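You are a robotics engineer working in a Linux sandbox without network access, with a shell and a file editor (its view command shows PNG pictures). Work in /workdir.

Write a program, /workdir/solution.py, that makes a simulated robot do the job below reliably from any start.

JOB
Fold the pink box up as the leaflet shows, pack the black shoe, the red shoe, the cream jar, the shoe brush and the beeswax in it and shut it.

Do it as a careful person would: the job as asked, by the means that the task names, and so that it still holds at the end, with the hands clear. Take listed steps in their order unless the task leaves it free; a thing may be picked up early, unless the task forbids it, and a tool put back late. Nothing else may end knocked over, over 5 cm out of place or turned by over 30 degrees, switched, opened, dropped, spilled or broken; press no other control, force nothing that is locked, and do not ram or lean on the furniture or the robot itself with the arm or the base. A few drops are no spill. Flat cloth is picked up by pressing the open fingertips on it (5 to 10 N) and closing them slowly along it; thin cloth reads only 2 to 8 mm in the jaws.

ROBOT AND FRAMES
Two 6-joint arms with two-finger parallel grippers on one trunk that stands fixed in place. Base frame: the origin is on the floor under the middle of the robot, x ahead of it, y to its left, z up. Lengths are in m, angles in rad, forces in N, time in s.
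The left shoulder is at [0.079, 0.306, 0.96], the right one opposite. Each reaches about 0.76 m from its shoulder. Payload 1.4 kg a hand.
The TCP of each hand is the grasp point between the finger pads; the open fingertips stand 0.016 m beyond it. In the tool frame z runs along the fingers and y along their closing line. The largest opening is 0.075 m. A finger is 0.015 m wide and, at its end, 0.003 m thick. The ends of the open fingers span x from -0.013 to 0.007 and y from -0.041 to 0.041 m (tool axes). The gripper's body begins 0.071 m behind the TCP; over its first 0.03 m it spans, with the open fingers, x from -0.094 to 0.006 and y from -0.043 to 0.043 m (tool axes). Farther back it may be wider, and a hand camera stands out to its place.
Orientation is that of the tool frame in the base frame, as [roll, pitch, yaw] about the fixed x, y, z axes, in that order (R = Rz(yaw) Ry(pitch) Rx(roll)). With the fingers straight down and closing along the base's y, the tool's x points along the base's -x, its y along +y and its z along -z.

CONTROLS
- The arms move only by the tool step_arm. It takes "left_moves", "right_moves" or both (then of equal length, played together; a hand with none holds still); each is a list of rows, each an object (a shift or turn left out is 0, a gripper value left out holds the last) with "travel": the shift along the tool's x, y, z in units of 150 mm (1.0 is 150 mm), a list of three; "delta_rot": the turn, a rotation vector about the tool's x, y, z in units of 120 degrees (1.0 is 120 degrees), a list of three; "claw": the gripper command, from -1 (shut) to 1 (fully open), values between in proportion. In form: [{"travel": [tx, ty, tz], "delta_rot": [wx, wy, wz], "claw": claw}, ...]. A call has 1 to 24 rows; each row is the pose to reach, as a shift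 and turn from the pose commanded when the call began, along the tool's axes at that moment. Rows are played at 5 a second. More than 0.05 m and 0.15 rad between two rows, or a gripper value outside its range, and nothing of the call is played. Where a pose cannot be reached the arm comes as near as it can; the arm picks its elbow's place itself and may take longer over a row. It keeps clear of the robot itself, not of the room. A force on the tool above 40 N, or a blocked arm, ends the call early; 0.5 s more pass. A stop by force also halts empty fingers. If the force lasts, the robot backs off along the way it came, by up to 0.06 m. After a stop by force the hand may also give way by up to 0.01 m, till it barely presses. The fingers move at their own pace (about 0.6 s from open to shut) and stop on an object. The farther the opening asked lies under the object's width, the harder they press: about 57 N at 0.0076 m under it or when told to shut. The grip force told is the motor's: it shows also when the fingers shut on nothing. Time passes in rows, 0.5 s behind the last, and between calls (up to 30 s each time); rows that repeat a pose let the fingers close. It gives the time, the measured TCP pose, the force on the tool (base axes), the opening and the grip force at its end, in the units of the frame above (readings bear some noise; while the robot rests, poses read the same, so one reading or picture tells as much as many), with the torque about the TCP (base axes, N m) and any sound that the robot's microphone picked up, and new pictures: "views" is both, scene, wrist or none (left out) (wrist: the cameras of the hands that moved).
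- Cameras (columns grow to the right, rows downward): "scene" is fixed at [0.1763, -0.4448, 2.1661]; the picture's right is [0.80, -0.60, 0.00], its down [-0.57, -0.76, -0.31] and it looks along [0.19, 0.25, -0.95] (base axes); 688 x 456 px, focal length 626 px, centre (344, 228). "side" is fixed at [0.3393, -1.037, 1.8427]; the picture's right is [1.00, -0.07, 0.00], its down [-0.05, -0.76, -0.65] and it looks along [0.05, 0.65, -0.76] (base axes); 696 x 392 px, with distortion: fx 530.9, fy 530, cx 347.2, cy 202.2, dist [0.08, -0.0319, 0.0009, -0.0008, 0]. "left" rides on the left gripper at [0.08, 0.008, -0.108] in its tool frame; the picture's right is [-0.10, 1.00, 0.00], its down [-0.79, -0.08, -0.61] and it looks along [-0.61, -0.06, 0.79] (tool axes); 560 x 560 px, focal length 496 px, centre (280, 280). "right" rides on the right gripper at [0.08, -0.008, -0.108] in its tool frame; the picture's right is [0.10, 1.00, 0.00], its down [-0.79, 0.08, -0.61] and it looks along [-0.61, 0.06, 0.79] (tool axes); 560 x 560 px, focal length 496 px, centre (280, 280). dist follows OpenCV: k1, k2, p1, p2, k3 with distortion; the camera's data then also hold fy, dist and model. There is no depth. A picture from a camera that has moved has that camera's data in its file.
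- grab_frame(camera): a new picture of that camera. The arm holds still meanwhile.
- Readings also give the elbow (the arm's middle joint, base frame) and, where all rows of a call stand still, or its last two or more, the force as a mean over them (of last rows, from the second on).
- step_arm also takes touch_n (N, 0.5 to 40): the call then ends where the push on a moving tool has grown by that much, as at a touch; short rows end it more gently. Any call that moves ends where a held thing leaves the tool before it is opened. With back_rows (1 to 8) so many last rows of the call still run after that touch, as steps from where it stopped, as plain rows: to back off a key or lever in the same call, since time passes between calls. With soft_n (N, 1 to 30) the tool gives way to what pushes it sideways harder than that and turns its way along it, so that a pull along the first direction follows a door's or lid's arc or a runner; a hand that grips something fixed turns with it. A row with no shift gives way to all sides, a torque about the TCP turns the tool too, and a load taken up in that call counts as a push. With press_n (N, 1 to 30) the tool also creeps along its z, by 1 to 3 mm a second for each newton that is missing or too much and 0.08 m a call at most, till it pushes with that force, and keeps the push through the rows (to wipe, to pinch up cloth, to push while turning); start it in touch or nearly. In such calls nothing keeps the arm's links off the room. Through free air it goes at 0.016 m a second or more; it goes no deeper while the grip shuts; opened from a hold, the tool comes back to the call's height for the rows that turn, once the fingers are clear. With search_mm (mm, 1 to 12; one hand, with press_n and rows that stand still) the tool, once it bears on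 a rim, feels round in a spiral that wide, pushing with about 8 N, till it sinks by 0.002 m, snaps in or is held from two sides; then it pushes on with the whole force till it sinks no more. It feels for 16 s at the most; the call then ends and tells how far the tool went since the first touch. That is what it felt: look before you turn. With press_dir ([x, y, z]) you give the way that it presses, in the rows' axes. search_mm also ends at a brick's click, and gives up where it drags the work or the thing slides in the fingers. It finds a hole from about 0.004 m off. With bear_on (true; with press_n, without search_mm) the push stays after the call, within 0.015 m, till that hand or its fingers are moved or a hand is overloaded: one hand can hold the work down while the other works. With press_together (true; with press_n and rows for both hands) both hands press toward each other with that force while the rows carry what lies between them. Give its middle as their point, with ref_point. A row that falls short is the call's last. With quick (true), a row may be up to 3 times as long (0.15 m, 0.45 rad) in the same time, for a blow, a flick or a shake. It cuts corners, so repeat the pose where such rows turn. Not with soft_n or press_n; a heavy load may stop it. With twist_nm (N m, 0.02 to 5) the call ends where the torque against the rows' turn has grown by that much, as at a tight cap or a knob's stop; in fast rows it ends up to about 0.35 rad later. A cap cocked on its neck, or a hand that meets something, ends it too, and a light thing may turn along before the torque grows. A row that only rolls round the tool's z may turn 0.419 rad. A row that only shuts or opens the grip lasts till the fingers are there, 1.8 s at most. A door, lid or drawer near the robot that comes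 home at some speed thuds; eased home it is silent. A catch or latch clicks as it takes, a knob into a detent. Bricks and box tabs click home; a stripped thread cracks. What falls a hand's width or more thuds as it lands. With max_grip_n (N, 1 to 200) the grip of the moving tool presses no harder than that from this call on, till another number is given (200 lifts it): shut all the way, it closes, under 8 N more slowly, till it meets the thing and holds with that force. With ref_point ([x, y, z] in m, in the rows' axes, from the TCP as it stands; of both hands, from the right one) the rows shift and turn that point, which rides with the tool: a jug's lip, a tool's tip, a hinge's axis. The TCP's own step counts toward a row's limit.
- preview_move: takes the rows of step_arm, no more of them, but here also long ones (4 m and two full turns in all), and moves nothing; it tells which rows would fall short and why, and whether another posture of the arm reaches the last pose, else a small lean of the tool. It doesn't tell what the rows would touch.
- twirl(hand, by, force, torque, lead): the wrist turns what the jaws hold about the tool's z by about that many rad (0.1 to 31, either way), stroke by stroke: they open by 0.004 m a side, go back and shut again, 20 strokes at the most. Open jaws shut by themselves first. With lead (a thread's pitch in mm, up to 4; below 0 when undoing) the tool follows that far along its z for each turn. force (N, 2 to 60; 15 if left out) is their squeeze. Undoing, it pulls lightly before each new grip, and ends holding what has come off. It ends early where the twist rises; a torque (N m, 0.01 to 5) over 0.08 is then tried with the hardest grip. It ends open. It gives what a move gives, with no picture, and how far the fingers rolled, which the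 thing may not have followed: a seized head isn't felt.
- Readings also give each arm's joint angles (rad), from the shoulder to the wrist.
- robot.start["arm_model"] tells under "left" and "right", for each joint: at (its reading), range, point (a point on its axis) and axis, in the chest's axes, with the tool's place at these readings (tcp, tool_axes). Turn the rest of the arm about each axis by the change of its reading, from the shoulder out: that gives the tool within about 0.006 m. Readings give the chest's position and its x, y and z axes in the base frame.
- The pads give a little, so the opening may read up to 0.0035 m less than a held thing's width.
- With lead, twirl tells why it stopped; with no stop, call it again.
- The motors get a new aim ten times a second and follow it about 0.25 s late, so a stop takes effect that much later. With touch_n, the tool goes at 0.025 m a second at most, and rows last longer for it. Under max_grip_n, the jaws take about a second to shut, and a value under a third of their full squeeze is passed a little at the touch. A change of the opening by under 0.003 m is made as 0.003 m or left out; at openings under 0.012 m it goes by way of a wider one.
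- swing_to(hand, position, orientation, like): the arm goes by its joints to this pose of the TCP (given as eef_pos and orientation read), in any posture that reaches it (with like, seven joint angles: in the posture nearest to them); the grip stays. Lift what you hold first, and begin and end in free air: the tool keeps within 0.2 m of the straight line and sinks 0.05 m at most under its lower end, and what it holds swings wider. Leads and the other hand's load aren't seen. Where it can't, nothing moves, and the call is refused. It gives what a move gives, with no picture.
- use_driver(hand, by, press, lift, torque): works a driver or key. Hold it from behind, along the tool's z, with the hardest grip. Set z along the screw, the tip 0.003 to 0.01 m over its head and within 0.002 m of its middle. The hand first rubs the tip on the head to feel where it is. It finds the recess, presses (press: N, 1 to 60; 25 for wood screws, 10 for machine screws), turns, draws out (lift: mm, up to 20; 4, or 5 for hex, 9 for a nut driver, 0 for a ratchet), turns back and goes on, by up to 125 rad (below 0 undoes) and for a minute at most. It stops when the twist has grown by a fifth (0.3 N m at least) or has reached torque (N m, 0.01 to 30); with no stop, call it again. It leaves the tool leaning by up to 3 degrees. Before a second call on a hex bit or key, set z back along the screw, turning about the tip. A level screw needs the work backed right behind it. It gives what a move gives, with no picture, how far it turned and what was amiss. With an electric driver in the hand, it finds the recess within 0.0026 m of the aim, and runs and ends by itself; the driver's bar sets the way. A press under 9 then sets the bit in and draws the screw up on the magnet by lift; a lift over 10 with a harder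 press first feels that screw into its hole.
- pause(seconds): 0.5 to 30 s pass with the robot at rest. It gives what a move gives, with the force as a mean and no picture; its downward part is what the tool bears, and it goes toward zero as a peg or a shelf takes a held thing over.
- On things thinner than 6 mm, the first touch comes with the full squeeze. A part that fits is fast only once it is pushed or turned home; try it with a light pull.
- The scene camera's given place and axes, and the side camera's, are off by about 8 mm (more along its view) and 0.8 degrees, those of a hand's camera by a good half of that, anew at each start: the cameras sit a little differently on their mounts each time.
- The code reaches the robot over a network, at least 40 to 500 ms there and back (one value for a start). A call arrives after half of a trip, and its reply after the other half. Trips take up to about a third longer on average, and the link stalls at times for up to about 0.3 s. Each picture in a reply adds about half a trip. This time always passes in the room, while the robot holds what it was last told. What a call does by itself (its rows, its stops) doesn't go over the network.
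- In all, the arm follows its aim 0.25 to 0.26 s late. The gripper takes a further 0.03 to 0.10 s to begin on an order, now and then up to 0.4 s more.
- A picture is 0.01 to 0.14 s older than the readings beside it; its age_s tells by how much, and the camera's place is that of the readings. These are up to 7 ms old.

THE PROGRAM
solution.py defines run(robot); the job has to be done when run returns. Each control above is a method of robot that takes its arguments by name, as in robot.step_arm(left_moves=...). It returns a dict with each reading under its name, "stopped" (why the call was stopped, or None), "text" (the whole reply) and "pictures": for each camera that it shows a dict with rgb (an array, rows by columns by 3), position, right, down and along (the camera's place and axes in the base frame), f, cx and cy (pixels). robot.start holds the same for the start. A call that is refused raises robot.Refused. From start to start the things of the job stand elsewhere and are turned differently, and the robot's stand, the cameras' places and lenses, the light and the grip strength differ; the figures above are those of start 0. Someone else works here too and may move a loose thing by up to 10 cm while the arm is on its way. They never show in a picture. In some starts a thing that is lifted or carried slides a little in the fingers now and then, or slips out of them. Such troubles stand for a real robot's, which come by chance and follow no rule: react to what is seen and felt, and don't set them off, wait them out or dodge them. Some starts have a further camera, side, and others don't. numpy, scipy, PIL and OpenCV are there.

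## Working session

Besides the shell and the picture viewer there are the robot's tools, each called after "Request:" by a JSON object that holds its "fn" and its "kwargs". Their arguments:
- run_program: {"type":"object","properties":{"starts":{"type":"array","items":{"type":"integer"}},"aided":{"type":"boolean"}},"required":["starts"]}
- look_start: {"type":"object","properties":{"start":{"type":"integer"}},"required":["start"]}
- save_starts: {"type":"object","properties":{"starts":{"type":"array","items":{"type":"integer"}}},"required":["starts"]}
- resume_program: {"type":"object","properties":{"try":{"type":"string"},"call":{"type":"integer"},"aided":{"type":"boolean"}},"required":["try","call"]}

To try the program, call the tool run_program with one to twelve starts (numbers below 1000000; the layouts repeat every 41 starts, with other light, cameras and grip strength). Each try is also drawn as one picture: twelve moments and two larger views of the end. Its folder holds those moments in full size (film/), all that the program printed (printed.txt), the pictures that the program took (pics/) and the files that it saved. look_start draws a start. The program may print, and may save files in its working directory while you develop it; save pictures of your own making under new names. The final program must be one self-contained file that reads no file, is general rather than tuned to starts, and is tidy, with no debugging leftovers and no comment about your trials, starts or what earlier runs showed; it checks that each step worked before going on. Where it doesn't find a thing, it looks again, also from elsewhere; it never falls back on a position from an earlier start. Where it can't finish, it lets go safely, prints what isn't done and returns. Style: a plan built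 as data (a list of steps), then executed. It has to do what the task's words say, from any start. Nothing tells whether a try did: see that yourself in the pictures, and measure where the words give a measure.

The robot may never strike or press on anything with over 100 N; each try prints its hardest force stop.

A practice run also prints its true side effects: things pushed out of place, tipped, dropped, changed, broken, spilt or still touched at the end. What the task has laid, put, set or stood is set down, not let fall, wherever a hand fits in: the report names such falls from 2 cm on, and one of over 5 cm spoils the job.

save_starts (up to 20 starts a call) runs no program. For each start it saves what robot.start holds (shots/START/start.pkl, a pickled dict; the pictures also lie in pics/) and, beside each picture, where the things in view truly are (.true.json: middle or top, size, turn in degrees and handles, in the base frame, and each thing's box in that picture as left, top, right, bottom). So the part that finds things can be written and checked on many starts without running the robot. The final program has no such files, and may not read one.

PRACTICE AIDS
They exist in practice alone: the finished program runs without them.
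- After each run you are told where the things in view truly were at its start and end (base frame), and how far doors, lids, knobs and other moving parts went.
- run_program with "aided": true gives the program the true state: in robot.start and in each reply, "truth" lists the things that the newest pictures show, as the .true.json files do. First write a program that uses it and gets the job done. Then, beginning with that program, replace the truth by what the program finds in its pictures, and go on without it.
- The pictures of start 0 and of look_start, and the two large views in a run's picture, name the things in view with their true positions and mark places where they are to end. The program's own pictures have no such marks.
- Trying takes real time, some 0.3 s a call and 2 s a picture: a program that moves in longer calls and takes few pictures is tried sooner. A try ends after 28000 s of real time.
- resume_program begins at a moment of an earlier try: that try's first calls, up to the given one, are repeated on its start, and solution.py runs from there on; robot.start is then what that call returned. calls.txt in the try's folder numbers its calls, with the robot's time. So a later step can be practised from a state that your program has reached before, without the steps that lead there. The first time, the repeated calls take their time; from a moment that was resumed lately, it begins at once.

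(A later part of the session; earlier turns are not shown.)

Request:
{"fn": "run_program", "kwargs": {"starts": [18,0,11,22,5,7], "aided": true}}

```text
start 18: the program ran to its end; ended at 1090 s after 589 calls; force stops 0; side effects: none; picture: runs/096_start18/film.png
truly, at the start (base frame, m): pink box middle [0.369, -0.078, 0.741], turned -2.0 degrees; black shoe middle [0.467, 0.286, 0.755], turned 96.0 degrees; pink box inside top [0.369, -0.077, 0.743], turned -2.0 degrees; red shoe middle [0.308, 0.339, 0.755], turned -48.0 degrees; cream jar middle [0.199, -0.373, 0.755], turned 26.0 degrees; shoe brush middle [0.521, -0.323, 0.753], turned -135.0 degrees; beeswax middle [0.433, -0.295, 0.751], turned -139.0 degrees; pink box inner wall middle [0.363, -0.215, 0.741], turned to 0.0 degrees (shut 90.0, open 0.0); pink box wall top middle [0.364, -0.192, 0.741], turned to -0.0 degrees (shut 90.0, open 0.0); pink box front wall middle [0.365, -0.168, 0.741], turned to -0.0 degrees (shut 90.0, open 0.0); pink box left front ear middle [0.223, -0.164, 0.741], turned to 0.0 degrees (shut 90.0, open 0.0); pink box left side middle [0.227, -0.072, 0.741], turned to 0.0 degrees (shut 90.0, open 0.0); pink box right front ear middle [0.507, -0.175, 0.741], turned to 0.0 degrees (shut 90.0, open 0.0); orange last forepart middle [0.326, -0.445, 0.767], turned -90.0 degrees; pink box right side middle [0.511, -0.084, 0.741], turned to 0.0 degrees (shut 90.0, open 0.0); pink box back wall middle [0.372, 0.011, 0.741], turned to -0.0 degrees (shut 90.0, open 0.0)
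truly, at the end (base frame, m): pink box middle [0.432, -0.086, 0.741], turned -180.0 degrees; black shoe middle [0.467, 0.286, 0.755], turned 96.0 degrees; pink box inside top [0.432, -0.087, 0.743], turned -180.0 degrees; red shoe middle [0.308, 0.339, 0.755], turned -48.0 degrees; cream jar middle [0.199, -0.373, 0.755], turned 26.0 degrees; shoe brush middle [0.225, -0.5, 0.753], turned -176.0 degrees; beeswax middle [0.421, -0.405, 0.751], turned -154.0 degrees; red last forepart middle [0.327, -0.53, 0.767], turned -90.0 degrees; green last forepart middle [0.326, -0.615, 0.767], turned -90.0 degrees; orange last forepart middle [0.326, -0.445, 0.767], turned -90.0 degrees; yellow last forepart middle [0.471, -0.53, 0.767], turned -90.0 degrees; blue last forepart middle [0.471, -0.615, 0.767], turned -90.0 degrees; pink box right lid wing middle [0.301, -0.263, 0.742], turned to 0.4 degrees (shut 90.0, open 0.0); pink box lid flap middle [0.434, -0.34, 0.742], turned to 0.0 degrees (shut 90.0, open 0.0)
truly, parts that move: pink box inner wall turns from 90 (shut) to 0 (open) degrees: 0 at the start, 0 to 0.1 on the way, -0 at the end; pink box wall top turns from 90 (shut) to 0 (open) degrees: -0 at the start, -0 to 0.6 on the way, 0.1 at the end; pink box front wall turns from 90 (shut) to 0 (open) degrees: -0 at the start, -0.2 to 0.4 on the way, 0 at the end; pink box left front ear turns from 90 (shut) to 0 (open) degrees: 0 at the start, -31.9 to 152.4 on the way, 89.5 at the end; pink box left side turns from 90 (shut) to 0 (open) degrees: 0 at the start, 0 to 149.1 on the way, 71 at the end; pink box right front ear turns from 90 (shut) to 0 (open) degrees: 0 at the start, -26.7 to 152.6 on the way, 89.1 at the end; pink box right side turns from 90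 (shut) to 0 (open) degrees: 0 at the start, 0 to 147.3 on the way, 86.1 at the end; pink box back wall turns from 90 (shut) to 0 (open) degrees: -0 at the start, -0.6 to 0.6 on the way, 0 at the end
Setback: the beeswax is not between the jaws
Setback: the beeswax is not between the jaws
Setback: the left front ear is not between the jaws
Setback: the box is not where it was
Setback: the left back ear is not between the jaws
Setback: the left back ear is not between the jaws
Setback: the left back ear is not between the jaws
Setback: the left back ear is not between the jaws
Setback: the left back ear is not between the jaws
Setback: the left back ear is not between the jaws
Setback: the box is not where it was
Setback: the box is not where it was
Not done: fold the four ears in; fold the front wall up, over and into its slots; raise the back wall with the lid; fold the lid's wings in; fold the lid's flap in; pack the things; shut the lid

start 0: the program ran to its end; ended at 1481 s after 789 calls; force stops 0; side effects: none; picture: runs/096_start0/film.png
truly, at the start (base frame, m): pink box middle [0.485, -0.171, 0.741], turned -10.0 degrees; black shoe middle [0.433, 0.234, 0.755], turned 76.0 degrees; pink box inside top [0.486, -0.169, 0.743], turned -10.0 degrees; red shoe middle [0.579, 0.262, 0.755], turned 170.0 degrees; cream jar middle [0.422, -0.427, 0.755], turned 22.0 degrees; shoe brush middle [0.709, -0.358, 0.753], turned -76.0 degrees; beeswax middle [0.328, -0.376, 0.751], turned -150.0 degrees; red last forepart middle [0.427, -0.63, 0.767], turned -90.0 degrees; orange last forepart middle [0.426, -0.545, 0.767], turned -90.0 degrees; green last forepart middle [0.426, -0.715, 0.767], turned -90.0 degrees; yellow last forepart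 middle [0.571, -0.63, 0.767], turned -90.0 degrees; blue last forepart middle [0.571, -0.715, 0.767], turned -90.0 degrees; pink box inner wall middle [0.463, -0.306, 0.741], turned to 0.0 degrees (shut 90.0, open 0.0); pink box left front ear middle [0.33, -0.237, 0.741], turned to 0.0 degrees (shut 90.0, open 0.0); pink box left lid wing middle [0.384, 0.026, 0.741], turned to 0.0 degrees (shut 90.0, open 0.0); pink box wall top middle [0.466, -0.283, 0.741], turned to -0.0 degrees (shut 90.0, open 0.0)
truly, at the end (base frame, m): pink box middle [0.437, 0.025, 0.741], turned 29.0 degrees; black shoe middle [0.495, 0.033, 0.758], turned 120.0 degrees; pink box inside top [0.436, 0.026, 0.743], turned 29.0 degrees; red shoe middle [0.468, 0.077, 0.758], turned -62.0 degrees; cream jar middle [0.377, -0.029, 0.758], turned -89.0 degrees; shoe brush middle [0.709, -0.358, 0.753], turned -76.0 degrees; beeswax middle [0.422, -0.006, 0.754], turned -63.0 degrees; orange last forepart middle [0.426, -0.545, 0.767], turned -90.0 degrees; red last forepart middle [0.427, -0.63, 0.767], turned -90.0 degrees; green last forepart middle [0.426, -0.715, 0.767], turned -90.0 degrees; pink box lid flap middle [0.332, 0.21, 0.844], turned to 65.4 degrees (shut 90.0, open 0.0); yellow last forepart middle [0.571, -0.63, 0.767], turned -90.0 degrees
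truly, parts that move: pink box inner wall turns from 90 (shut) to 0 (open) degrees: 0 at the start, 0 to 107.8 on the way, 98.8 at the end; pink box left front ear turns from 90 (shut) to 0 (open) degrees: 0 at the start, -31.9 to 153.6 on the way, 89.8 at the end; pink box left lid wing turns from 90 (shut) to 0 (open) degrees: 0 at the start, 0 to 144.5 on the way, 84.7 at the end; pink box wall top turns from 90 (shut) to 0 (open) degrees: -0 at the start, -0.1 to 99.3 on the way, 80.1 at the end; pink box left back ear turns from 90 (shut) to 0 (open) degrees: 0 at the start, -32.5 to 149.7 on the way, 87.5 at the end; pink box lid flap turns from 90 (shut) to 0 (open) degrees: 0 at the start, 0 to 114.9 on the way, 65.4 at the end; pink box lid turns from 90 (shut) to 0 (open) degrees: -0 at the start, -3.1 to 12.9 on the way, -0.9 at the end; pink box back wall turns from 90 (shut) to 0 (open) degrees: -0 at the start, -1.6 to 86.9 on the way, 31.4 at the end
Setback: the right front ear is not between the jaws
Setback: the right front ear is not between the jaws
Setback: the right front ear is not between the jaws
Setback: there is no place to put the black shoe aside
Setback: the cream jar is not between the jaws
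Setback: there is no place for the box at which the arms can go on
Setback: there is no place for the box at which the arms can go on
Setback: there is no place for the box at which the arms can go on
Setback: there is no place for the box at which the arms can go on
Setback: there is no place for the box at which the arms can go on
Setback: there is no place for the box at which the arms can go on
Setback: there is no place for the box at which the arms can go on
Setback: there is no place for the box at which the arms can go on
Not done: pack the things; shut the lid

start 11: the program ran to its end; ended at 1144 s after 631 calls; force stops 1, the hardest at 40 N; side effects: none; picture: runs/096_start11/film.png
truly, at the start (base frame, m): pink box middle [0.522, -0.094, 0.741], turned -23.0 degrees; black shoe middle [0.385, 0.218, 0.755], turned 162.0 degrees; pink box inside top [0.522, -0.093, 0.743], turned -23.0 degrees; red shoe middle [0.485, 0.268, 0.755], turned 19.0 degrees; cream jar middle [0.558, -0.346, 0.755], turned 175.0 degrees; shoe brush middle [0.573, -0.453, 0.753], turned -92.0 degrees; beeswax middle [0.363, -0.323, 0.751], turned 11.0 degrees; pink box left back ear middle [0.427, 0.044, 0.741], turned to 0.0 degrees (shut 90.0, open 0.0); pink box left side middle [0.391, -0.038, 0.741], turned to 0.0 degrees (shut 90.0, open 0.0); pink box left lid wing middle [0.471, 0.121, 0.741], turned to 0.0 degrees (shut 90.0, open 0.0); pink box left front ear middle [0.355, -0.122, 0.741], turned to 0.0 degrees (shut 90.0, open 0.0); orange last forepart middle [0.426, -0.545, 0.767], turned -90.0 degrees; pink box back wall middle [0.558, -0.012, 0.741], turned to -0.0 degrees (shut 90.0, open 0.0); red last forepart middle [0.427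, -0.63, 0.767], turned -90.0 degrees; pink box lid middle [0.591, 0.066, 0.741], turned to -0.0 degrees (shut 90.0, open 0.0); pink box front wall middle [0.486, -0.177, 0.741], turned to -0.0 degrees (shut 90.0, open 0.0)
truly, at the end (base frame, m): pink box middle [0.429, 0.115, 0.742], turned 8.0 degrees; black shoe middle [0.419, -0.431, 0.755], turned 88.0 degrees; pink box inside top [0.428, 0.117, 0.743], turned 8.0 degrees; red shoe middle [0.327, -0.266, 0.755], turned 3.0 degrees; cream jar middle [0.558, -0.346, 0.755], turned 175.0 degrees; shoe brush middle [0.573, -0.453, 0.753], turned -92.0 degrees; beeswax middle [0.322, -0.528, 0.751], turned 90.0 degrees; orange last forepart middle [0.426, -0.545, 0.767], turned -90.0 degrees; red last forepart middle [0.427, -0.63, 0.767], turned -90.0 degrees; green last forepart middle [0.426, -0.715, 0.767], turned -90.0 degrees; pink box lid flap middle [0.395, 0.367, 0.742], turned to 0.1 degrees (shut 90.0, open 0.0); pink box left lid wing middle [0.274, 0.273, 0.742], turned to 0.2 degrees (shut 90.0, open 0.0); pink box lid middle [0.406, 0.288, 0.742], turned to -0.0 degrees (shut 90.0, open 0.0); yellow last forepart middle [0.571, -0.63, 0.767], turned -90.0 degrees
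truly, parts that move: pink box left back ear turns from 90 (shut) to 0 (open) degrees: 0 at the start, -31.4 to 152.8 on the way, 89.7 at the end; pink box left side turns from 90 (shut) to 0 (open) degrees: 0 at the start, 0 to 148.7 on the way, 85.8 at the end; pink box left lid wing turns from 90 (shut) to 0 (open) degrees: 0 at the start, 0 to 0.2 on the way, 0.2 at the end; pink box left front ear turns from 90 (shut) to 0 (open) degrees: 0 at the start, -30.8 to 152.8 on the way, 89.7 at the end; pink box back wall turns from 90 (shut) to 0 (open) degrees: -0 at the start, -1.6 to 0.6 on the way, 0 at the end; pink box lid turns from 90 (shut) to 0 (open) degrees: -0 at the start, -0.4 to 1.2 on the way, -0 at the end; pink box front wall turns from 90 (shut) to 0 (open) degrees: -0 at the start, -0.7 to 0.9 on the way, -0 at the end; pink box lid flap turns from 90 (shut) to 0 (open) degrees: 0 at the start, 0 to 0.1 on the way, 0.1 at the end
Setback: a move was cut short (stopped in row 8 (left hand): the force on the tool passed its limit at 40 N (the readings are from after the stop); the commanded pose is now the measured one)
Setback: a move was cut short (out of reach)
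Setback: the box is not where it was
Setback: the box is not where it was
Setback: the left back ear is not between the jaws
Setback: the box is not where it was
Setback: the left front ear is not between the jaws
Setback: the left front ear is not between the jaws
Setback: the right back ear is not between the jaws
Setback: the right back ear is not between the jaws
Setback: the box is not where it was
Not done: fold the four ears in; fold the front wall up, over and into its slots; raise the back wall with the lid; fold the lid's wings in; fold the lid's flap in; pack the things; shut the lid

start 22: the program ran to its end; ended at 1097 s after 589 calls; force stops 0; side effects: none; picture: runs/096_start22/film.png
truly, at the start (base frame, m): pink box middle [0.398, -0.135, 0.741], turned -166.0 degrees; black shoe middle [0.522, 0.179, 0.755], turned -105.0 degrees; pink box inside top [0.398, -0.137, 0.743], turned -166.0 degrees; red shoe middle [0.352, 0.156, 0.755], turned 172.0 degrees; cream jar middle [0.477, -0.497, 0.755], turned -161.0 degrees; shoe brush middle [0.257, -0.568, 0.753], turned -62.0 degrees; beeswax middle [0.358, -0.461, 0.751], turned -105.0 degrees; pink box inner wall middle [0.365, -0.002, 0.741], turned to 0.0 degrees (shut 90.0, open 0.0); pink box wall top middle [0.371, -0.025, 0.741], turned to -0.0 degrees (shut 90.0, open 0.0); pink box right front ear middle [0.238, -0.081, 0.741], turned to 0.0 degrees (shut 90.0, open 0.0); pink box front wall middle [0.376, -0.048, 0.741], turned to -0.0 degrees (shut 90.0, open 0.0); pink box right side middle [0.26, -0.169, 0.741], turned to 0.0 degrees (shut 90.0, open 0.0); orange last forepart middle [0.326, -0.645, 0.767], turned -90.0 degrees; pink box left front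 ear middle [0.514, -0.012, 0.741], turned to 0.0 degrees (shut 90.0, open 0.0); red last forepart middle [0.327, -0.73, 0.767], turned -90.0 degrees; pink box right back ear middle [0.282, -0.256, 0.741], turned to 0.0 degrees (shut 90.0, open 0.0)
truly, at the end (base frame, m): pink box middle [0.436, -0.015, 0.741], turned 135.0 degrees; black shoe middle [0.416, 0.034, 0.758], turned -134.0 degrees; pink box inside top [0.435, -0.017, 0.743], turned 135.0 degrees; red shoe middle [0.376, -0.005, 0.758], turned 41.0 degrees; cream jar middle [0.509, -0.062, 0.758], turned 147.0 degrees; shoe brush middle [0.448, -0.085, 0.756], turned 45.0 degrees; beeswax middle [0.472, -0.026, 0.754], turned -132.0 degrees; orange last forepart middle [0.326, -0.645, 0.767], turned -90.0 degrees; red last forepart middle [0.327, -0.73, 0.767], turned -90.0 degrees; green last forepart middle [0.326, -0.815, 0.767], turned -90.0 degrees; yellow last forepart middle [0.471, -0.73, 0.767], turned -90.0 degrees; pink box lid flap middle [0.287, -0.165, 0.846], turned to 67.1 degrees (shut 90.0, open 0.0); blue last forepart middle [0.471, -0.815, 0.767], turned -90.0 degrees; pink box left lid wing middle [0.412, -0.208, 0.81], turned to 80.7 degrees (shut 90.0, open 0.0)
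truly, parts that move: pink box inner wall turns from 90 (shut) to 0 (open) degrees: 0 at the start, -0.1 to 110.8 on the way, 102.7 at the end; pink box wall top turns from 90 (shut) to 0 (open) degrees: -0 at the start, -0 to 97.8 on the way, 76 at the end; pink box right front ear turns from 90 (shut) to 0 (open) degrees: 0 at the start, -32.3 to 151.9 on the way, 89.5 at the end; pink box front wall turns from 90 (shut) to 0 (open) degrees: -0 at the start, -1.8 to 91.6 on the way, 89.5 at the end; pink box right side turns from 90 (shut) to 0 (open) degrees: 0 at the start, 0 to 149.1 on the way, 88.5 at the end; pink box left front ear turns from 90 (shut) to 0 (open) degrees: 0 at the start, -19.5 to 153.1 on the way, 89.5 at the end; pink box right back ear turns from 90 (shut) to 0 (open) degrees: 0 at the start, -32.9 to 152.6 on the way, 89.1 at the end; pink box right lid wing turns from 90 (shut) to 0 (open) degrees: 0 at the start, 0 to 128.8 on the way, 75.3 at the end
Setback: the fingers came down on the black shoe
Setback: the right arm cannot reach its place
Setback: there is no place for the box at which the arms can go on
Setback: there is no place for the box at which the arms can go on
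Setback: there is no place for the box at which the arms can go on
Setback: there is no place for the box at which the arms can go on
Setback: there is no place for the box at which the arms can go on
Setback: there is no place for the box at which the arms can go on
Setback: there is no place for the box at which the arms can go on
Not done: pack the things; shut the lid

start 5: the program ran to its end; ended at 1246 s after 765 calls; force stops 0; side effects: none; picture: runs/096_start5/film.png
truly, at the start (base frame, m): pink box middle [0.401, -0.195, 0.741], turned -4.0 degrees; black shoe middle [0.306, 0.242, 0.755], turned 152.0 degrees; pink box inside top [0.401, -0.193, 0.743], turned -4.0 degrees; red shoe middle [0.562, 0.193, 0.755], turned 60.0 degrees; cream jar middle [0.313, -0.436, 0.755], turned -3.0 degrees; shoe brush middle [0.404, -0.375, 0.753], turned 107.0 degrees; beeswax middle [0.498, -0.437, 0.751], turned -26.0 degrees; pink box left front ear middle [0.253, -0.276, 0.741], turned to 0.0 degrees (shut 90.0, open 0.0); pink box wall top middle [0.393, -0.308, 0.741], turned to -0.0 degrees (shut 90.0, open 0.0); pink box inner wall middle [0.391, -0.331, 0.741], turned to 0.0 degrees (shut 90.0, open 0.0); pink box front wall middle [0.394, -0.284, 0.741], turned to -0.0 degrees (shut 90.0, open 0.0); pink box left side middle [0.259, -0.184, 0.741], turned to 0.0 degrees (shut 90.0, open 0.0); orange last forepart middle [0.326, -0.545, 0.767], turned -90.0 degrees; pink box left back ear middle [0.266, -0.096, 0.741], turned to 0.0 degrees (shut 90.0, open 0.0); pink box right front ear middle [0.536, -0.296, 0.741], turned to 0.0 degrees (shut 90.0, open 0.0); pink box back wall middle [0.407, -0.105, 0.741], turned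 to -0.0 degrees (shut 90.0, open 0.0)
truly, at the end (base frame, m): pink box middle [0.427, -0.064, 0.741], turned 151.0 degrees; black shoe middle [0.398, -0.023, 0.758], turned -118.0 degrees; pink box inside top [0.426, -0.065, 0.743], turned 151.0 degrees; red shoe middle [0.366, -0.067, 0.758], turned 60.0 degrees; cream jar middle [0.51, -0.089, 0.758], turned -12.0 degrees; shoe brush middle [0.464, -0.128, 0.756], turned 66.0 degrees; beeswax middle [0.468, -0.068, 0.754], turned 54.0 degrees; orange last forepart middle [0.326, -0.545, 0.767], turned -90.0 degrees; red last forepart middle [0.327, -0.63, 0.767], turned -90.0 degrees; green last forepart middle [0.326, -0.715, 0.767], turned -90.0 degrees; yellow last forepart middle [0.471, -0.63, 0.767], turned -90.0 degrees; blue last forepart middle [0.471, -0.715, 0.767], turned -90.0 degrees
truly, parts that move: pink box left front ear turns from 90 (shut) to 0 (open) degrees: 0 at the start, -31.5 to 152.4 on the way, 89.5 at the end; pink box wall top turns from 90 (shut) to 0 (open) degrees: -0 at the start, -0.5 to 96.7 on the way, 75.2 at the end; pink box inner wall turns from 90 (shut) to 0 (open) degrees: 0 at the start, -0.2 to 111.7 on the way, 103.4 at the end; pink box front wall turns from 90 (shut) to 0 (open) degrees: -0 at the start, -3.6 to 91 on the way, 89.5 at the end; pink box left side turns from 90 (shut) to 0 (open) degrees: 0 at the start, 0 to 149 on the way, 88.5 at the end; pink box left back ear turns from 90 (shut) to 0 (open) degrees: 0 at the start, -32.1 to 152.3 on the way, 88.8 at the end; pink box right front ear turns from 90 (shut) to 0 (open) degrees: 0 at the start, -23.2 to 152.6 on the way, 89.5 at the end; pink box back wall turns from 90 (shut) to 0 (open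) degrees: -0 at the start, -3.8 to 90.8 on the way, 51.3 at the end
Setback: the left arm cannot reach its place
Setback: a move was cut short (stopped in row 5 (right hand): the held thing left the tool; the commanded pose is now the measured one)
Setback: a move was cut short (out of reach)
Setback: the box is not where it was
Setback: the box is not where it was
Setback: the lid did not stay folded
Setback: the hand did not get hold of the box
Setback: the right arm cannot reach its place
Setback: the right arm cannot reach its place
Setback: the right arm cannot reach its place
Setback: the right arm cannot reach its place
Setback: the right arm cannot reach its place
Setback: the box is not where it was
Setback: the box is not where it was
Not done: shut the lid

start 7: the program ran to its end; ended at 1456 s after 841 calls; force stops 0; side effects: none; picture: runs/096_start7/film.png
truly, at the start (base frame, m): pink box middle [0.485, -0.169, 0.741], turned 12.0 degrees; black shoe middle [0.36, 0.208, 0.755], turned -85.0 degrees; pink box inside top [0.485, -0.168, 0.743], turned 12.0 degrees; red shoe middle [0.583, 0.215, 0.755], turned 178.0 degrees; cream jar middle [0.438, -0.402, 0.755], turned 103.0 degrees; shoe brush middle [0.62, -0.454, 0.753], turned -61.0 degrees; beeswax middle [0.522, -0.384, 0.751], turned 82.0 degrees; pink box left lid wing middle [0.319, -0.024, 0.741], turned to 0.0 degrees (shut 90.0, open 0.0); pink box left back ear middle [0.328, -0.112, 0.741], turned to 0.0 degrees (shut 90.0, open 0.0); pink box lid middle [0.449, 0.001, 0.741], turned to 0.0 degrees (shut 90.0, open 0.0); pink box lid flap middle [0.432, 0.08, 0.741], turned to 0.0 degrees (shut 90.0, open 0.0); pink box back wall middle [0.466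, -0.081, 0.741], turned to -0.0 degrees (shut 90.0, open 0.0); pink box left side middle [0.346, -0.199, 0.741], turned to 0.0 degrees (shut 90.0, open 0.0); orange last forepart middle [0.376, -0.595, 0.767], turned -90.0 degrees; red last forepart middle [0.377, -0.68, 0.767], turned -90.0 degrees; pink box right lid wing middle [0.577, 0.031, 0.741], turned to 0.0 degrees (shut 90.0, open 0.0)
truly, at the end (base frame, m): pink box middle [0.375, 0.018, 0.741], turned 165.0 degrees; black shoe middle [0.329, 0.055, 0.758], turned -107.0 degrees; pink box inside top [0.374, 0.016, 0.743], turned 165.0 degrees; red shoe middle [0.315, 0.023, 0.774], turned 137.0 degrees; cream jar middle [0.461, 0.012, 0.758], turned 40.0 degrees; shoe brush middle [0.426, -0.038, 0.756], turned -106.0 degrees; beeswax middle [0.411, 0.024, 0.754], turned 73.0 degrees; orange last forepart middle [0.376, -0.595, 0.767], turned -90.0 degrees; red last forepart middle [0.377, -0.68, 0.767], turned -90.0 degrees; green last forepart middle [0.376, -0.765, 0.767], turned -90.0 degrees; yellow last forepart middle [0.521, -0.68, 0.767], turned -90.0 degrees; pink box lid flap middle [0.32, -0.187, 0.845], turned to 67.6 degrees (shut 90.0, open 0.0); blue last forepart middle [0.521, -0.765, 0.767], turned -90.0 degrees
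truly, parts that move: pink box left lid wing turns from 90 (shut) to 0 (open) degrees: 0 at the start, 0 to 142.5 on the way, 83.2 at the end; pink box left back ear turns from 90 (shut) to 0 (open) degrees: 0 at the start, -32.6 to 153.9 on the way, 89.7 at the end; pink box lid turns from 90 (shut) to 0 (open) degrees: 0 at the start, -0.8 to 12.7 on the way, -0.5 at the end; pink box lid flap turns from 90 (shut) to 0 (open) degrees: 0 at the start, 0 to 116.8 on the way, 67.6 at the end; pink box back wall turns from 90 (shut) to 0 (open) degrees: -0 at the start, -0.5 to 41.5 on the way, 31.5 at the end; pink box left side turns from 90 (shut) to 0 (open) degrees: 0 at the start, 0 to 149.1 on the way, 89.5 at the end; pink box right lid wing turns from 90 (shut) to 0 (open) degrees: 0 at the start, 0 to 130.1 on the way, 75.6 at the end; pink box left front ear turns from 90 (shut) to 0 (open) degrees: 0 at the start, -32.1 to 131.6 on the way, 89.5 at the end
Setback: the left front ear is not between the jaws
Setback: the left front ear is not between the jaws
Setback: the left front ear is not between the jaws
Setback: the black shoe is not between the jaws
Setback: the left front ear is not between the jaws
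Setback: the right back ear is not between the jaws
Setback: the right back ear is not between the jaws
Setback: the right back ear is not between the jaws
Setback: the red shoe did not come down to its place
Setback: there is no place for the box at which the arms can go on
Setback: there is no place for the box at which the arms can go on
Setback: there is no place for the box at which the arms can go on
Setback: there is no place for the box at which the arms can go on
Setback: there is no place for the box at which the arms can go on
Setback: there is no place for the box at which the arms can go on
Setback: there is no place for the box at which the arms can go on
Not done: pack the things; shut the lid
```

```bash
cd /workdir; cat v/alldry_out.txt | awk '{ $3=""; print }' | cut -c1-90 | grep -v "^[0-9]* ok.*setbacks 0"; for s in 18 0 11 22 5 7; do grep -h "over tip\| rel tip" runs/096_start$s/log.txt | head -4 | cut -c1-110; done
```

```text
1 Not  fold the four ears in; fold the front wall up, ove | calls 147 cpu 26 legs 14 aside
4 ok  calls 487 cpu 23 legs 11 aside 3 setbacks 1 long 0 scores 19 14 14 14 19 16 19 22 17
5 Not  fold the four ears in; fold the front wall up, ove | calls 158 cpu 59 legs 4 aside 
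6 Not  pack the things; shut the lid | calls 416 cpu 28 legs 9 aside 4 setbacks 8 long 0 s
8 Not  fold the four ears in; fold the front wall up, ove | calls 139 cpu 36 legs 14 aside
9 Not  fold up the sides; fold the four ears in; fold the | calls 18 cpu 54 legs 12 aside 
19 Not  pack the things; shut the lid | calls 361 cpu 32 legs 5 aside 1 setbacks 9 long 0 
21 Not  pack the things; shut the lid | calls 435 cpu 20 legs 14 aside 3 setbacks 11 long 
25 Not  pack the things; shut the lid | calls 395 cpu 21 legs 8 aside 2 setbacks 9 long 0 
36 Not  fold the four ears in; fold the front wall up, ove | calls 185 cpu 43 legs 14 asid
37 Not  fold the four ears in; fold the front wall up, ove | calls 119 cpu 28 legs 13 asid
39 Not  fold the four ears in; fold the front wall up, ove | calls 157 cpu 32 legs 4 aside
  208 over tip [-21.6  14.4] P [ 3.8  0.3 -4.6] g2 SL149 FL-32 BL-32
  210 rel tip [ 9.2 76.6] P [-0.5  0.2  0.3] g24 SL87 FL-14 BL-15
  225 over tip [-19.   15.5] P [ 3.1 -0.3 -4.3] g3 SR147 FR-27 BR-27
  227 rel tip [ 8.4 76.6] P [-0.3 -0.3  0.4] g24 SR87 FR-11 BR-11
  212 over tip [-22.6  14.5] P [ 4.1 -1.1 -4.8] g2 SR149 FR-31 BR-32
  214 rel tip [ 9.6 77.1] P [-0.4 -0.2  0.1] g24 SR87 FR-14 BR-14
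  227 over tip [-23.1  11.4] P [ 4.3  0.9 -3.2] g2 SL149 FL-32 BL-32
  229 rel tip [ 6.3 76.9] P [0.  0.1 0.2] g24 SL86 FL-14 BL-15
  291 over tip [-21.9  12.5] P [ 3.6  0.7 -3.8] g2 SL149 FL-31 BL-31
  293 rel tip [ 6.4 76.3] P [-0.1  0.1  0.5] g24 SL86 FL-14 BL-14
  312 over tip [-21.3  12.4] P [ 3.4 -0.6 -4.1] g2 SR149 FR-30 BR-31
  314 rel tip [ 8.1 76.5] P [-0.2 -0.1  0.5] g24 SR86 FR-14 BR-14
  153 over tip [-18.   19.7] P [ 3.1  0.8 -6. ] g2 SL145 FL-20 BL-20
  155 rel tip [ 8.5 77.1] P [-0.2  0.1  0.3] g24 SL85 FL-6 BL-7
  167 over tip [-22.   11.6] P [ 4.2 -0.8 -4.3] g2 SR149 FR-32 BR-33
  169 rel tip [ 6.3 76.7] P [-0.1 -0.1  0.5] g24 SR86 FR-15 BR-15
  259 over tip [-19.8  11.9] P [ 3.6  0.9 -4.4] g3 SL149 FL-32 BL-32
  261 rel tip [ 8.1 78.2] P [-0.1  0.3 -0.3] g24 SL87 FL-14 BL-14
  272 over tip [-19.1  17. ] P [ 3.1 -0.6 -5. ] g3 SR146 FR-23 BR-24
  426 rel tip [96.1  3. ] P [-0.3 -0.  -0.4] g55 SR86 FR89 BL89 BR89
  148 over tip [-20.7  15.1] P [ 3.5  0.2 -4.9] g2 SL149 FL-32 BL-33
  150 rel tip [ 7.9 76.6] P [0.  0.1 0.5] g24 SL87 FL-14 BL-15
  163 over tip [-19.7  14.7] P [ 3.3 -0.1 -4.4] g2 SR149 FR-32 BR-32
  165 rel tip [ 8.1 77.4] P [-0.2  0.   0.1] g24 SR88 FR-14 BR-14
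```

```bash
cd /workdir && python3 summ.py 96 1 | grep -v "no place for the box" | awk '!seen[$0]++' | cut -c1-140 | head -130
```

```text
##### 096_start0 legs 16 aside 4 Not done: pack the things; shut the lid
right front ear score 21 at [418.4  59.4 120.2] Grip l{pitch105, sense1, ahead0} Hold r{}
      320 clamped miss [ 1.4 -2.9  2.6] P [ 0.6  0.3 -1.5] g0 SL81 FR-5 
 -> 177 the right front ear is not between the jaws
right front ear score 21 at [415.4  56.5 120. ] Grip l{pitch105, sense1, ahead0} Hold r{}
      344 clamped miss [ 0.7 -0.5 -0.7] P [-0.2  0.2  0.5] g0 SL81 SR77 FR-8 
 -> 188 the right front ear is not between the jaws
right front ear score 22 at [439.9  90.3 120. ] Grip l{pitch90, sense1, ahead0} Hold r{}
      379 clamped miss [ 1.9 -0.6 15.8] P [ 0.5 -1.1 -6.4] g0 SR93 FR3 BW-2
 -> 206 the right front ear is not between the jaws
right back ear score 20 at [440.4  88.5 119.8] Grip l{pitch-90, sense-1, ahead25} Hold r{}
    == leg [439.3  90.6 120.4] [420.  45.   0.] 26 of 26 left
 -> 237 there is no place to put the black shoe aside
cream jar score 20 at [501.6  59.8  29.2] Pick r{skew0} Place r{skew0}
      663 gripped miss [-1.6 -1.8 -2.3] P [ 0.3 -0.   0.8] g0 FW89 WT80 FLAP66
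 -> 372 the cream jar is not between the jaws
black shoe score 13 at [439.9  29.6  29.7] Pick l{skew0} Place l{skew0}
      survey [439.9  29.6  29.8] FW90 WT82 IW98 BW30 WL85 WR90 FLAP72 | 437 25 z741 yaw29 t0 FLAP65 missing [] sho[6 4] cre[2 3] bee[1 3] re
      survey [439.7  29.4  29.7] FW90 WT82 IW98 BW30 WL85 WR90 FLAP72 | 437 25 z741 yaw29 t0 FLAP65 missing [] sho[6 4] cre[2 2] bee[1 3] re
      survey [439.7  29.5  29.7] FW90 WT82 IW98 BW30 WL85 WR90 FLAP72 | 437 25 z741 yaw29 t0 FLAP65 missing [] sho[6 4] cre[2 2] bee[1 3] re
      survey [439.6  29.3  29.7] FW90 WT82 IW98 BW30 WL86 WR90 FLAP72 | 437 25 z741 yaw29 t0 FLAP65 missing [] sho[6 4] cre[1 2] bee[1 3] re
      survey [439.6  29.5  29.7] FW90 WT82 IW98 BW30 WL86 WR90 FLAP72 | 437 25 z741 yaw29 t0 FLAP65 missing [] sho[6 4] cre[2 2] bee[1 3] re
      survey [439.5  29.4  29.7] FW90 WT82 IW98 BW30 WL86 WR90 FLAP72 | 437 25 z741 yaw29 t0 FLAP65 missing [] sho[6 4] cre[1 2] bee[1 3] re
      survey [439.4  29.3  29.7] FW90 WT82 IW98 BW30 WL86 WR90 FLAP72 | 437 25 z741 yaw29 t0 FLAP65 missing [] sho[6 4] cre[1 2] bee[1 3] re
      survey [439.3  29.3  29.6] FW90 WT82 IW98 BW30 WL86 WR90 FLAP72 | 437 25 z741 yaw29 t0 FLAP65 missing [] sho[6 4] cre[1 2] bee[1 3] re
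##### 096_start11 legs 13 aside 4 Not done: fold the four ears in; fold the front wall up, ove

      !! 88 stopped in row 8 (left hand): the force on the tool passed its limit at 40 N (the readings are from after the stop); the command
 -> 53 a move was cut short (stopped in row 8 (left hand): the force on the tool passed its limit at 40 N (the reading
right side score 13 at [417.6 119.1  64.5] SideStroke l{sense-1, along0, pitch0} Hold r{}
      !! 188 left hand out of reach, approached as far as the arm can: row 2 (row 2: the arm would meet the other arm; short by 0.004 m and 
 -> 95 a move was cut short (out of reach)
right front ear score 22 at [ 427.9 -134.7  118.9] Grip l{pitch120, sense1, ahead0} Hold r{}
      check right False [0. 0.]
 -> 174 the box is not where it was
right front ear score 22 at [ 427.1 -134.2  118.9] Grip l{pitch120, sense1, ahead0} Hold r{}
 -> 182 the box is not where it was
left back ear score 18 at [ 449.9 -105.5  142.7] Grip r{pitch90, sense-1, ahead0} Hold l{}
      397 clamped miss [10.6 -5.7 12.5] P [-0.8  1.1 -4.1] g0 SL70 BL-11
 -> 213 the left back ear is not between the jaws
left back ear score 18 at [ 449.2 -106.   143. ] Grip r{pitch90, sense-1, ahead0} Hold l{}
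 -> 224 the box is not where it was
left front ear score 22 at [452.2  73.   29.9] Grip r{pitch-90, sense-1, ahead0} Hold l{}
      449 clamped miss [2.2 2.2 2.5] P [ 0.2  0.1 -1.2] g0 FL-10 BR-14
 -> 243 the left front ear is not between the jaws
left front ear score 22 at [450.8  71.8  29.2] Grip r{pitch-90, sense-1, ahead0} Hold l{}
      472 clamped miss [-9.  -4.1 13.7] P [ 1.5  2.5 -8.1] g0 SL75 FL-8 BR-14 BW-2
 -> 254 the left front ear is not between the jaws
right back ear score 22 at [439.5 120.   30.1] Grip l{pitch-90, sense1, ahead0} Hold r{}
      537 clamped miss [13.   5.1 11. ] P [-1.5 -0.8 -2.7] g0 SR68 BR-11
 -> 297 the right back ear is not between the jaws
right back ear score 22 at [439.2 117.9  29.9] Grip l{pitch-90, sense1, ahead0} Hold r{}
      564 clamped miss [12.6  3.1 12.5] P [-1.   0.2 -3.5] g0 SR72 BR-10
 -> 309 the right back ear is not between the jaws
right back ear score 22 at [440.7 119.3   7.9] Grip l{pitch-60, sense1, ahead0} Hold r{}
      check left False [0. 0.]
 -> 337 the box is not where it was
##### 096_start18 legs 14 aside 4 Not done: fold the four ears in; fold the front wall up, ove
      46 gripped miss [-1.7 -0.1  0.1] P [-0.  -0.  -0.1] g54
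 -> 37 the beeswax is not between the jaws
      61 gripped miss [-1.9 -2.1 -1.1] P [-0.5  0.4  0.9] g54
 -> 47 the beeswax is not between the jaws
left front ear score 18 at [379.7  12.5 164.9] Grip l{pitch-60, sense1, ahead25} Hold r{}
      265 clamped miss [ 1.7  0.8 -4.2] P [-0.6 -0.3  1.6] g0 SL76 FL-13
 -> 166 the left front ear is not between the jaws
left front ear score 18 at [379.1  12.4 164.7] Grip l{pitch-60, sense1, ahead25} Hold r{}
 -> 177 the box is not where it was
left back ear score 22 at [360.2 -28.9 180.3] Grip r{pitch60, sense-1, ahead0} Hold l{}
      339 clamped miss [14.6 -6.2  6.7] P [-1.   1.6 -1.9] g0 SL74 BL-13
 -> 208 the left back ear is not between the jaws
left back ear score 22 at [353.  -26.3 179.5] Grip r{pitch60, sense-1, ahead0} Hold l{}
      362 clamped miss [13.2 -4.1  8.9] P [-0.6  1.6 -2.9] g0 SL74 BL-13
 -> 220 the left back ear is not between the jaws
left back ear score 22 at [380.6 -58.7 180. ] Grip r{pitch60, sense-1, ahead0} Hold l{}
      423 clamped miss [15.1 -3.5  8.2] P [-1.3  1.5 -1.7] g0 SL71 BL-12
 -> 248 the left back ear is not between the jaws
left back ear score 22 at [ 400.3  -29.  -180.3] Grip r{pitch75, sense-1, ahead0} Hold l{}
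      457 clamped miss [13.7 -0.7 10.5] P [-1.4  0.7 -2.1] g0 SL72 BL-13
 -> 267 the left back ear is not between the jaws
left back ear score 22 at [ 400.4  -28.8 -179.7] Grip r{pitch75, sense-1, ahead0} Hold l{}
      479 clamped miss [-0.7  1.5  0.8] P [-0.  -0.1 -0.2] g0 SL71 BL-15
 -> 279 the left back ear is not between the jaws
left back ear score 21 at [ 420.6  -58.2 -180.2] Grip r{pitch75, sense-1, ahead0} Hold l{}
      518 clamped miss [-1.2  1.2 -2.7] P [ 0.  -0.4  0.8] g0 SL71 BL-15
 -> 298 the left back ear is not between the jaws
left back ear score 22 at [ 402.4  -86.5 -179.8] Grip r{pitch60, sense-1, ahead0} Hold l{}
 -> 316 the box is not where it was
left back ear score 20 at [ 439.4  -89.7 -180. ] Grip r{pitch60, sense-1, ahead0} Hold l{}
 -> 334 the box is not where it was
##### 096_start22 legs 7 aside 1 Not done: pack the things; shut the lid
black shoe score 14 at [413.8   1.  158.1] Pick l{skew0} Place l{skew0}
      512 astride miss [ 1.  -3.4  4.1] P [ 0.4 -0.1 -1.5] g75 FW89 WT77 IW102
 -> 300 the fingers came down on the black shoe
shoe brush score 17 at [431.  -13.8 135.1] Pick r{skew0} Place r{skew0}
      look shoe brush 0.68 [  4.    9.  -20.9]
 -> 326 the right arm cannot reach its place
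      survey [431.  -13.7 135.1] FW90 WT82 IW98 BW29 LID2 WL87 WR82 FLAP70 | 436 -15 z741 yaw135 t0 WL81 FLAP67 missing [] sho[-3  3] cre[-4
      survey [430.9 -13.8 135.1] FW90 WT82 IW98 BW29 LID2 WL87 WR82 FLAP70 | 436 -15 z741 yaw135 t0 WL81 FLAP67 missing [] sho[-3  3] cre[-4
      survey [431.  -13.9 135.1] FW90 WT82 IW98 BW29 LID2 WL87 WR82 FLAP71 | 436 -15 z741 yaw135 t0 WL81 FLAP67 missing [] sho[-3  3] cre[-4
      survey [430.9 -13.9 135.1] FW90 WT82 IW98 BW29 LID2 WL87 WR82 FLAP71 | 436 -15 z741 yaw135 t0 WL81 FLAP67 missing [] sho[-3  3] cre[-4
      survey [430.9 -14.  135.1] FW90 WT82 IW98 BW29 LID2 WL87 WR82 FLAP71 | 436 -15 z741 yaw135 t0 WL81 FLAP67 missing [] sho[-3  3] cre[-5
      survey [430.8 -14.  135.1] FW90 WT82 IW98 BW29 LID2 WL86 WR82 FLAP72 | 436 -15 z741 yaw135 t0 WL81 FLAP67 missing [] sho[-3  3] cre[-5
      survey [430.9 -14.2 135.1] FW90 WT82 IW98 BW29 LID3 WL86 WR82 FLAP72 | 436 -15 z741 yaw135 t0 WL81 FLAP67 missing [] sho[-3  3] cre[-5
##### 096_start5 legs 18 aside 4 Not done: shut the lid
      check left True [1.3 0.1]
 -> 46 the left arm cannot reach its place
right side score 18 at [ 425.8 -129.6   60.6] SideStroke l{sense-1, along0, pitch-20} Hold r{}
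      !! 148 stopped in row 5 (right hand): the held thing left the tool; the commanded pose is now the measured one
 -> 85 a move was cut short (stopped in row 5 (right hand): the held thing left the tool; the commanded pose is now th
right side score 14 at [373.7  99.4  61.6] Clamp l{sense-1, along0, pitch0}
      !! 274 left hand out of reach, approached as far as the arm can: row 1 (row 1: the arm can't take that pose from this posture; short b
 -> 146 a move was cut short (out of reach)
front wall score 15 at [351.   23.2 180.3] Roll l{sense-1, along0, pitch20} Hold r{}
 -> 212 the box is not where it was
front wall score 15 at [351.3  23.1 180.3] Roll l{sense-1, along0, pitch20} Hold r{}
 -> 220 the box is not where it was
lid score 13 at [416.4 -87.3 150.7] Sweep r{} Pinch l{} Sweep r{} Sweep r{} Shoehorn l{sense-1, along0, pitch-10}
      survey [414.5 -90.5 150.8] BR93 FW90 WT82 IW98 BW90 LID11 WL88 WR84 FLAP86 | 427 -64 z741 yaw151 t0  missing [] red[-14 -27] bee[-13 -
 -> 415 the lid did not stay folded
lid score 15 at [414.3 -91.2 150.8] Sweep r{} Pinch l{} Sweep r{} Sweep r{} Shoehorn l{sense-1, along0, pitch-10}
      731 hold miss [ 2.3 -2.4  2.4] P [-0.1  0.1 -0.5] g0 FW90 WT75 IW103 LID49 WR78 FLAP54
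 -> 424 the hand did not get hold of the box
    == leg [414.3 -91.6 150.8] [370.  -90.  142.5] 4 of 4 right
 -> 430 the right arm cannot reach its place
    == leg [414.2 -91.7 150.8] [370.  -90.  142.5] 4 of 4 right
 -> 436 the right arm cannot reach its place
    == leg [414.3 -91.7 150.8] [390. -90. 120.] 8 of 8 right
 -> 442 the right arm cannot reach its place
    == leg [414.3 -91.7 150.8] [ 330.  -45. -165.] 10 of 10 right
 -> 448 the right arm cannot reach its place
```

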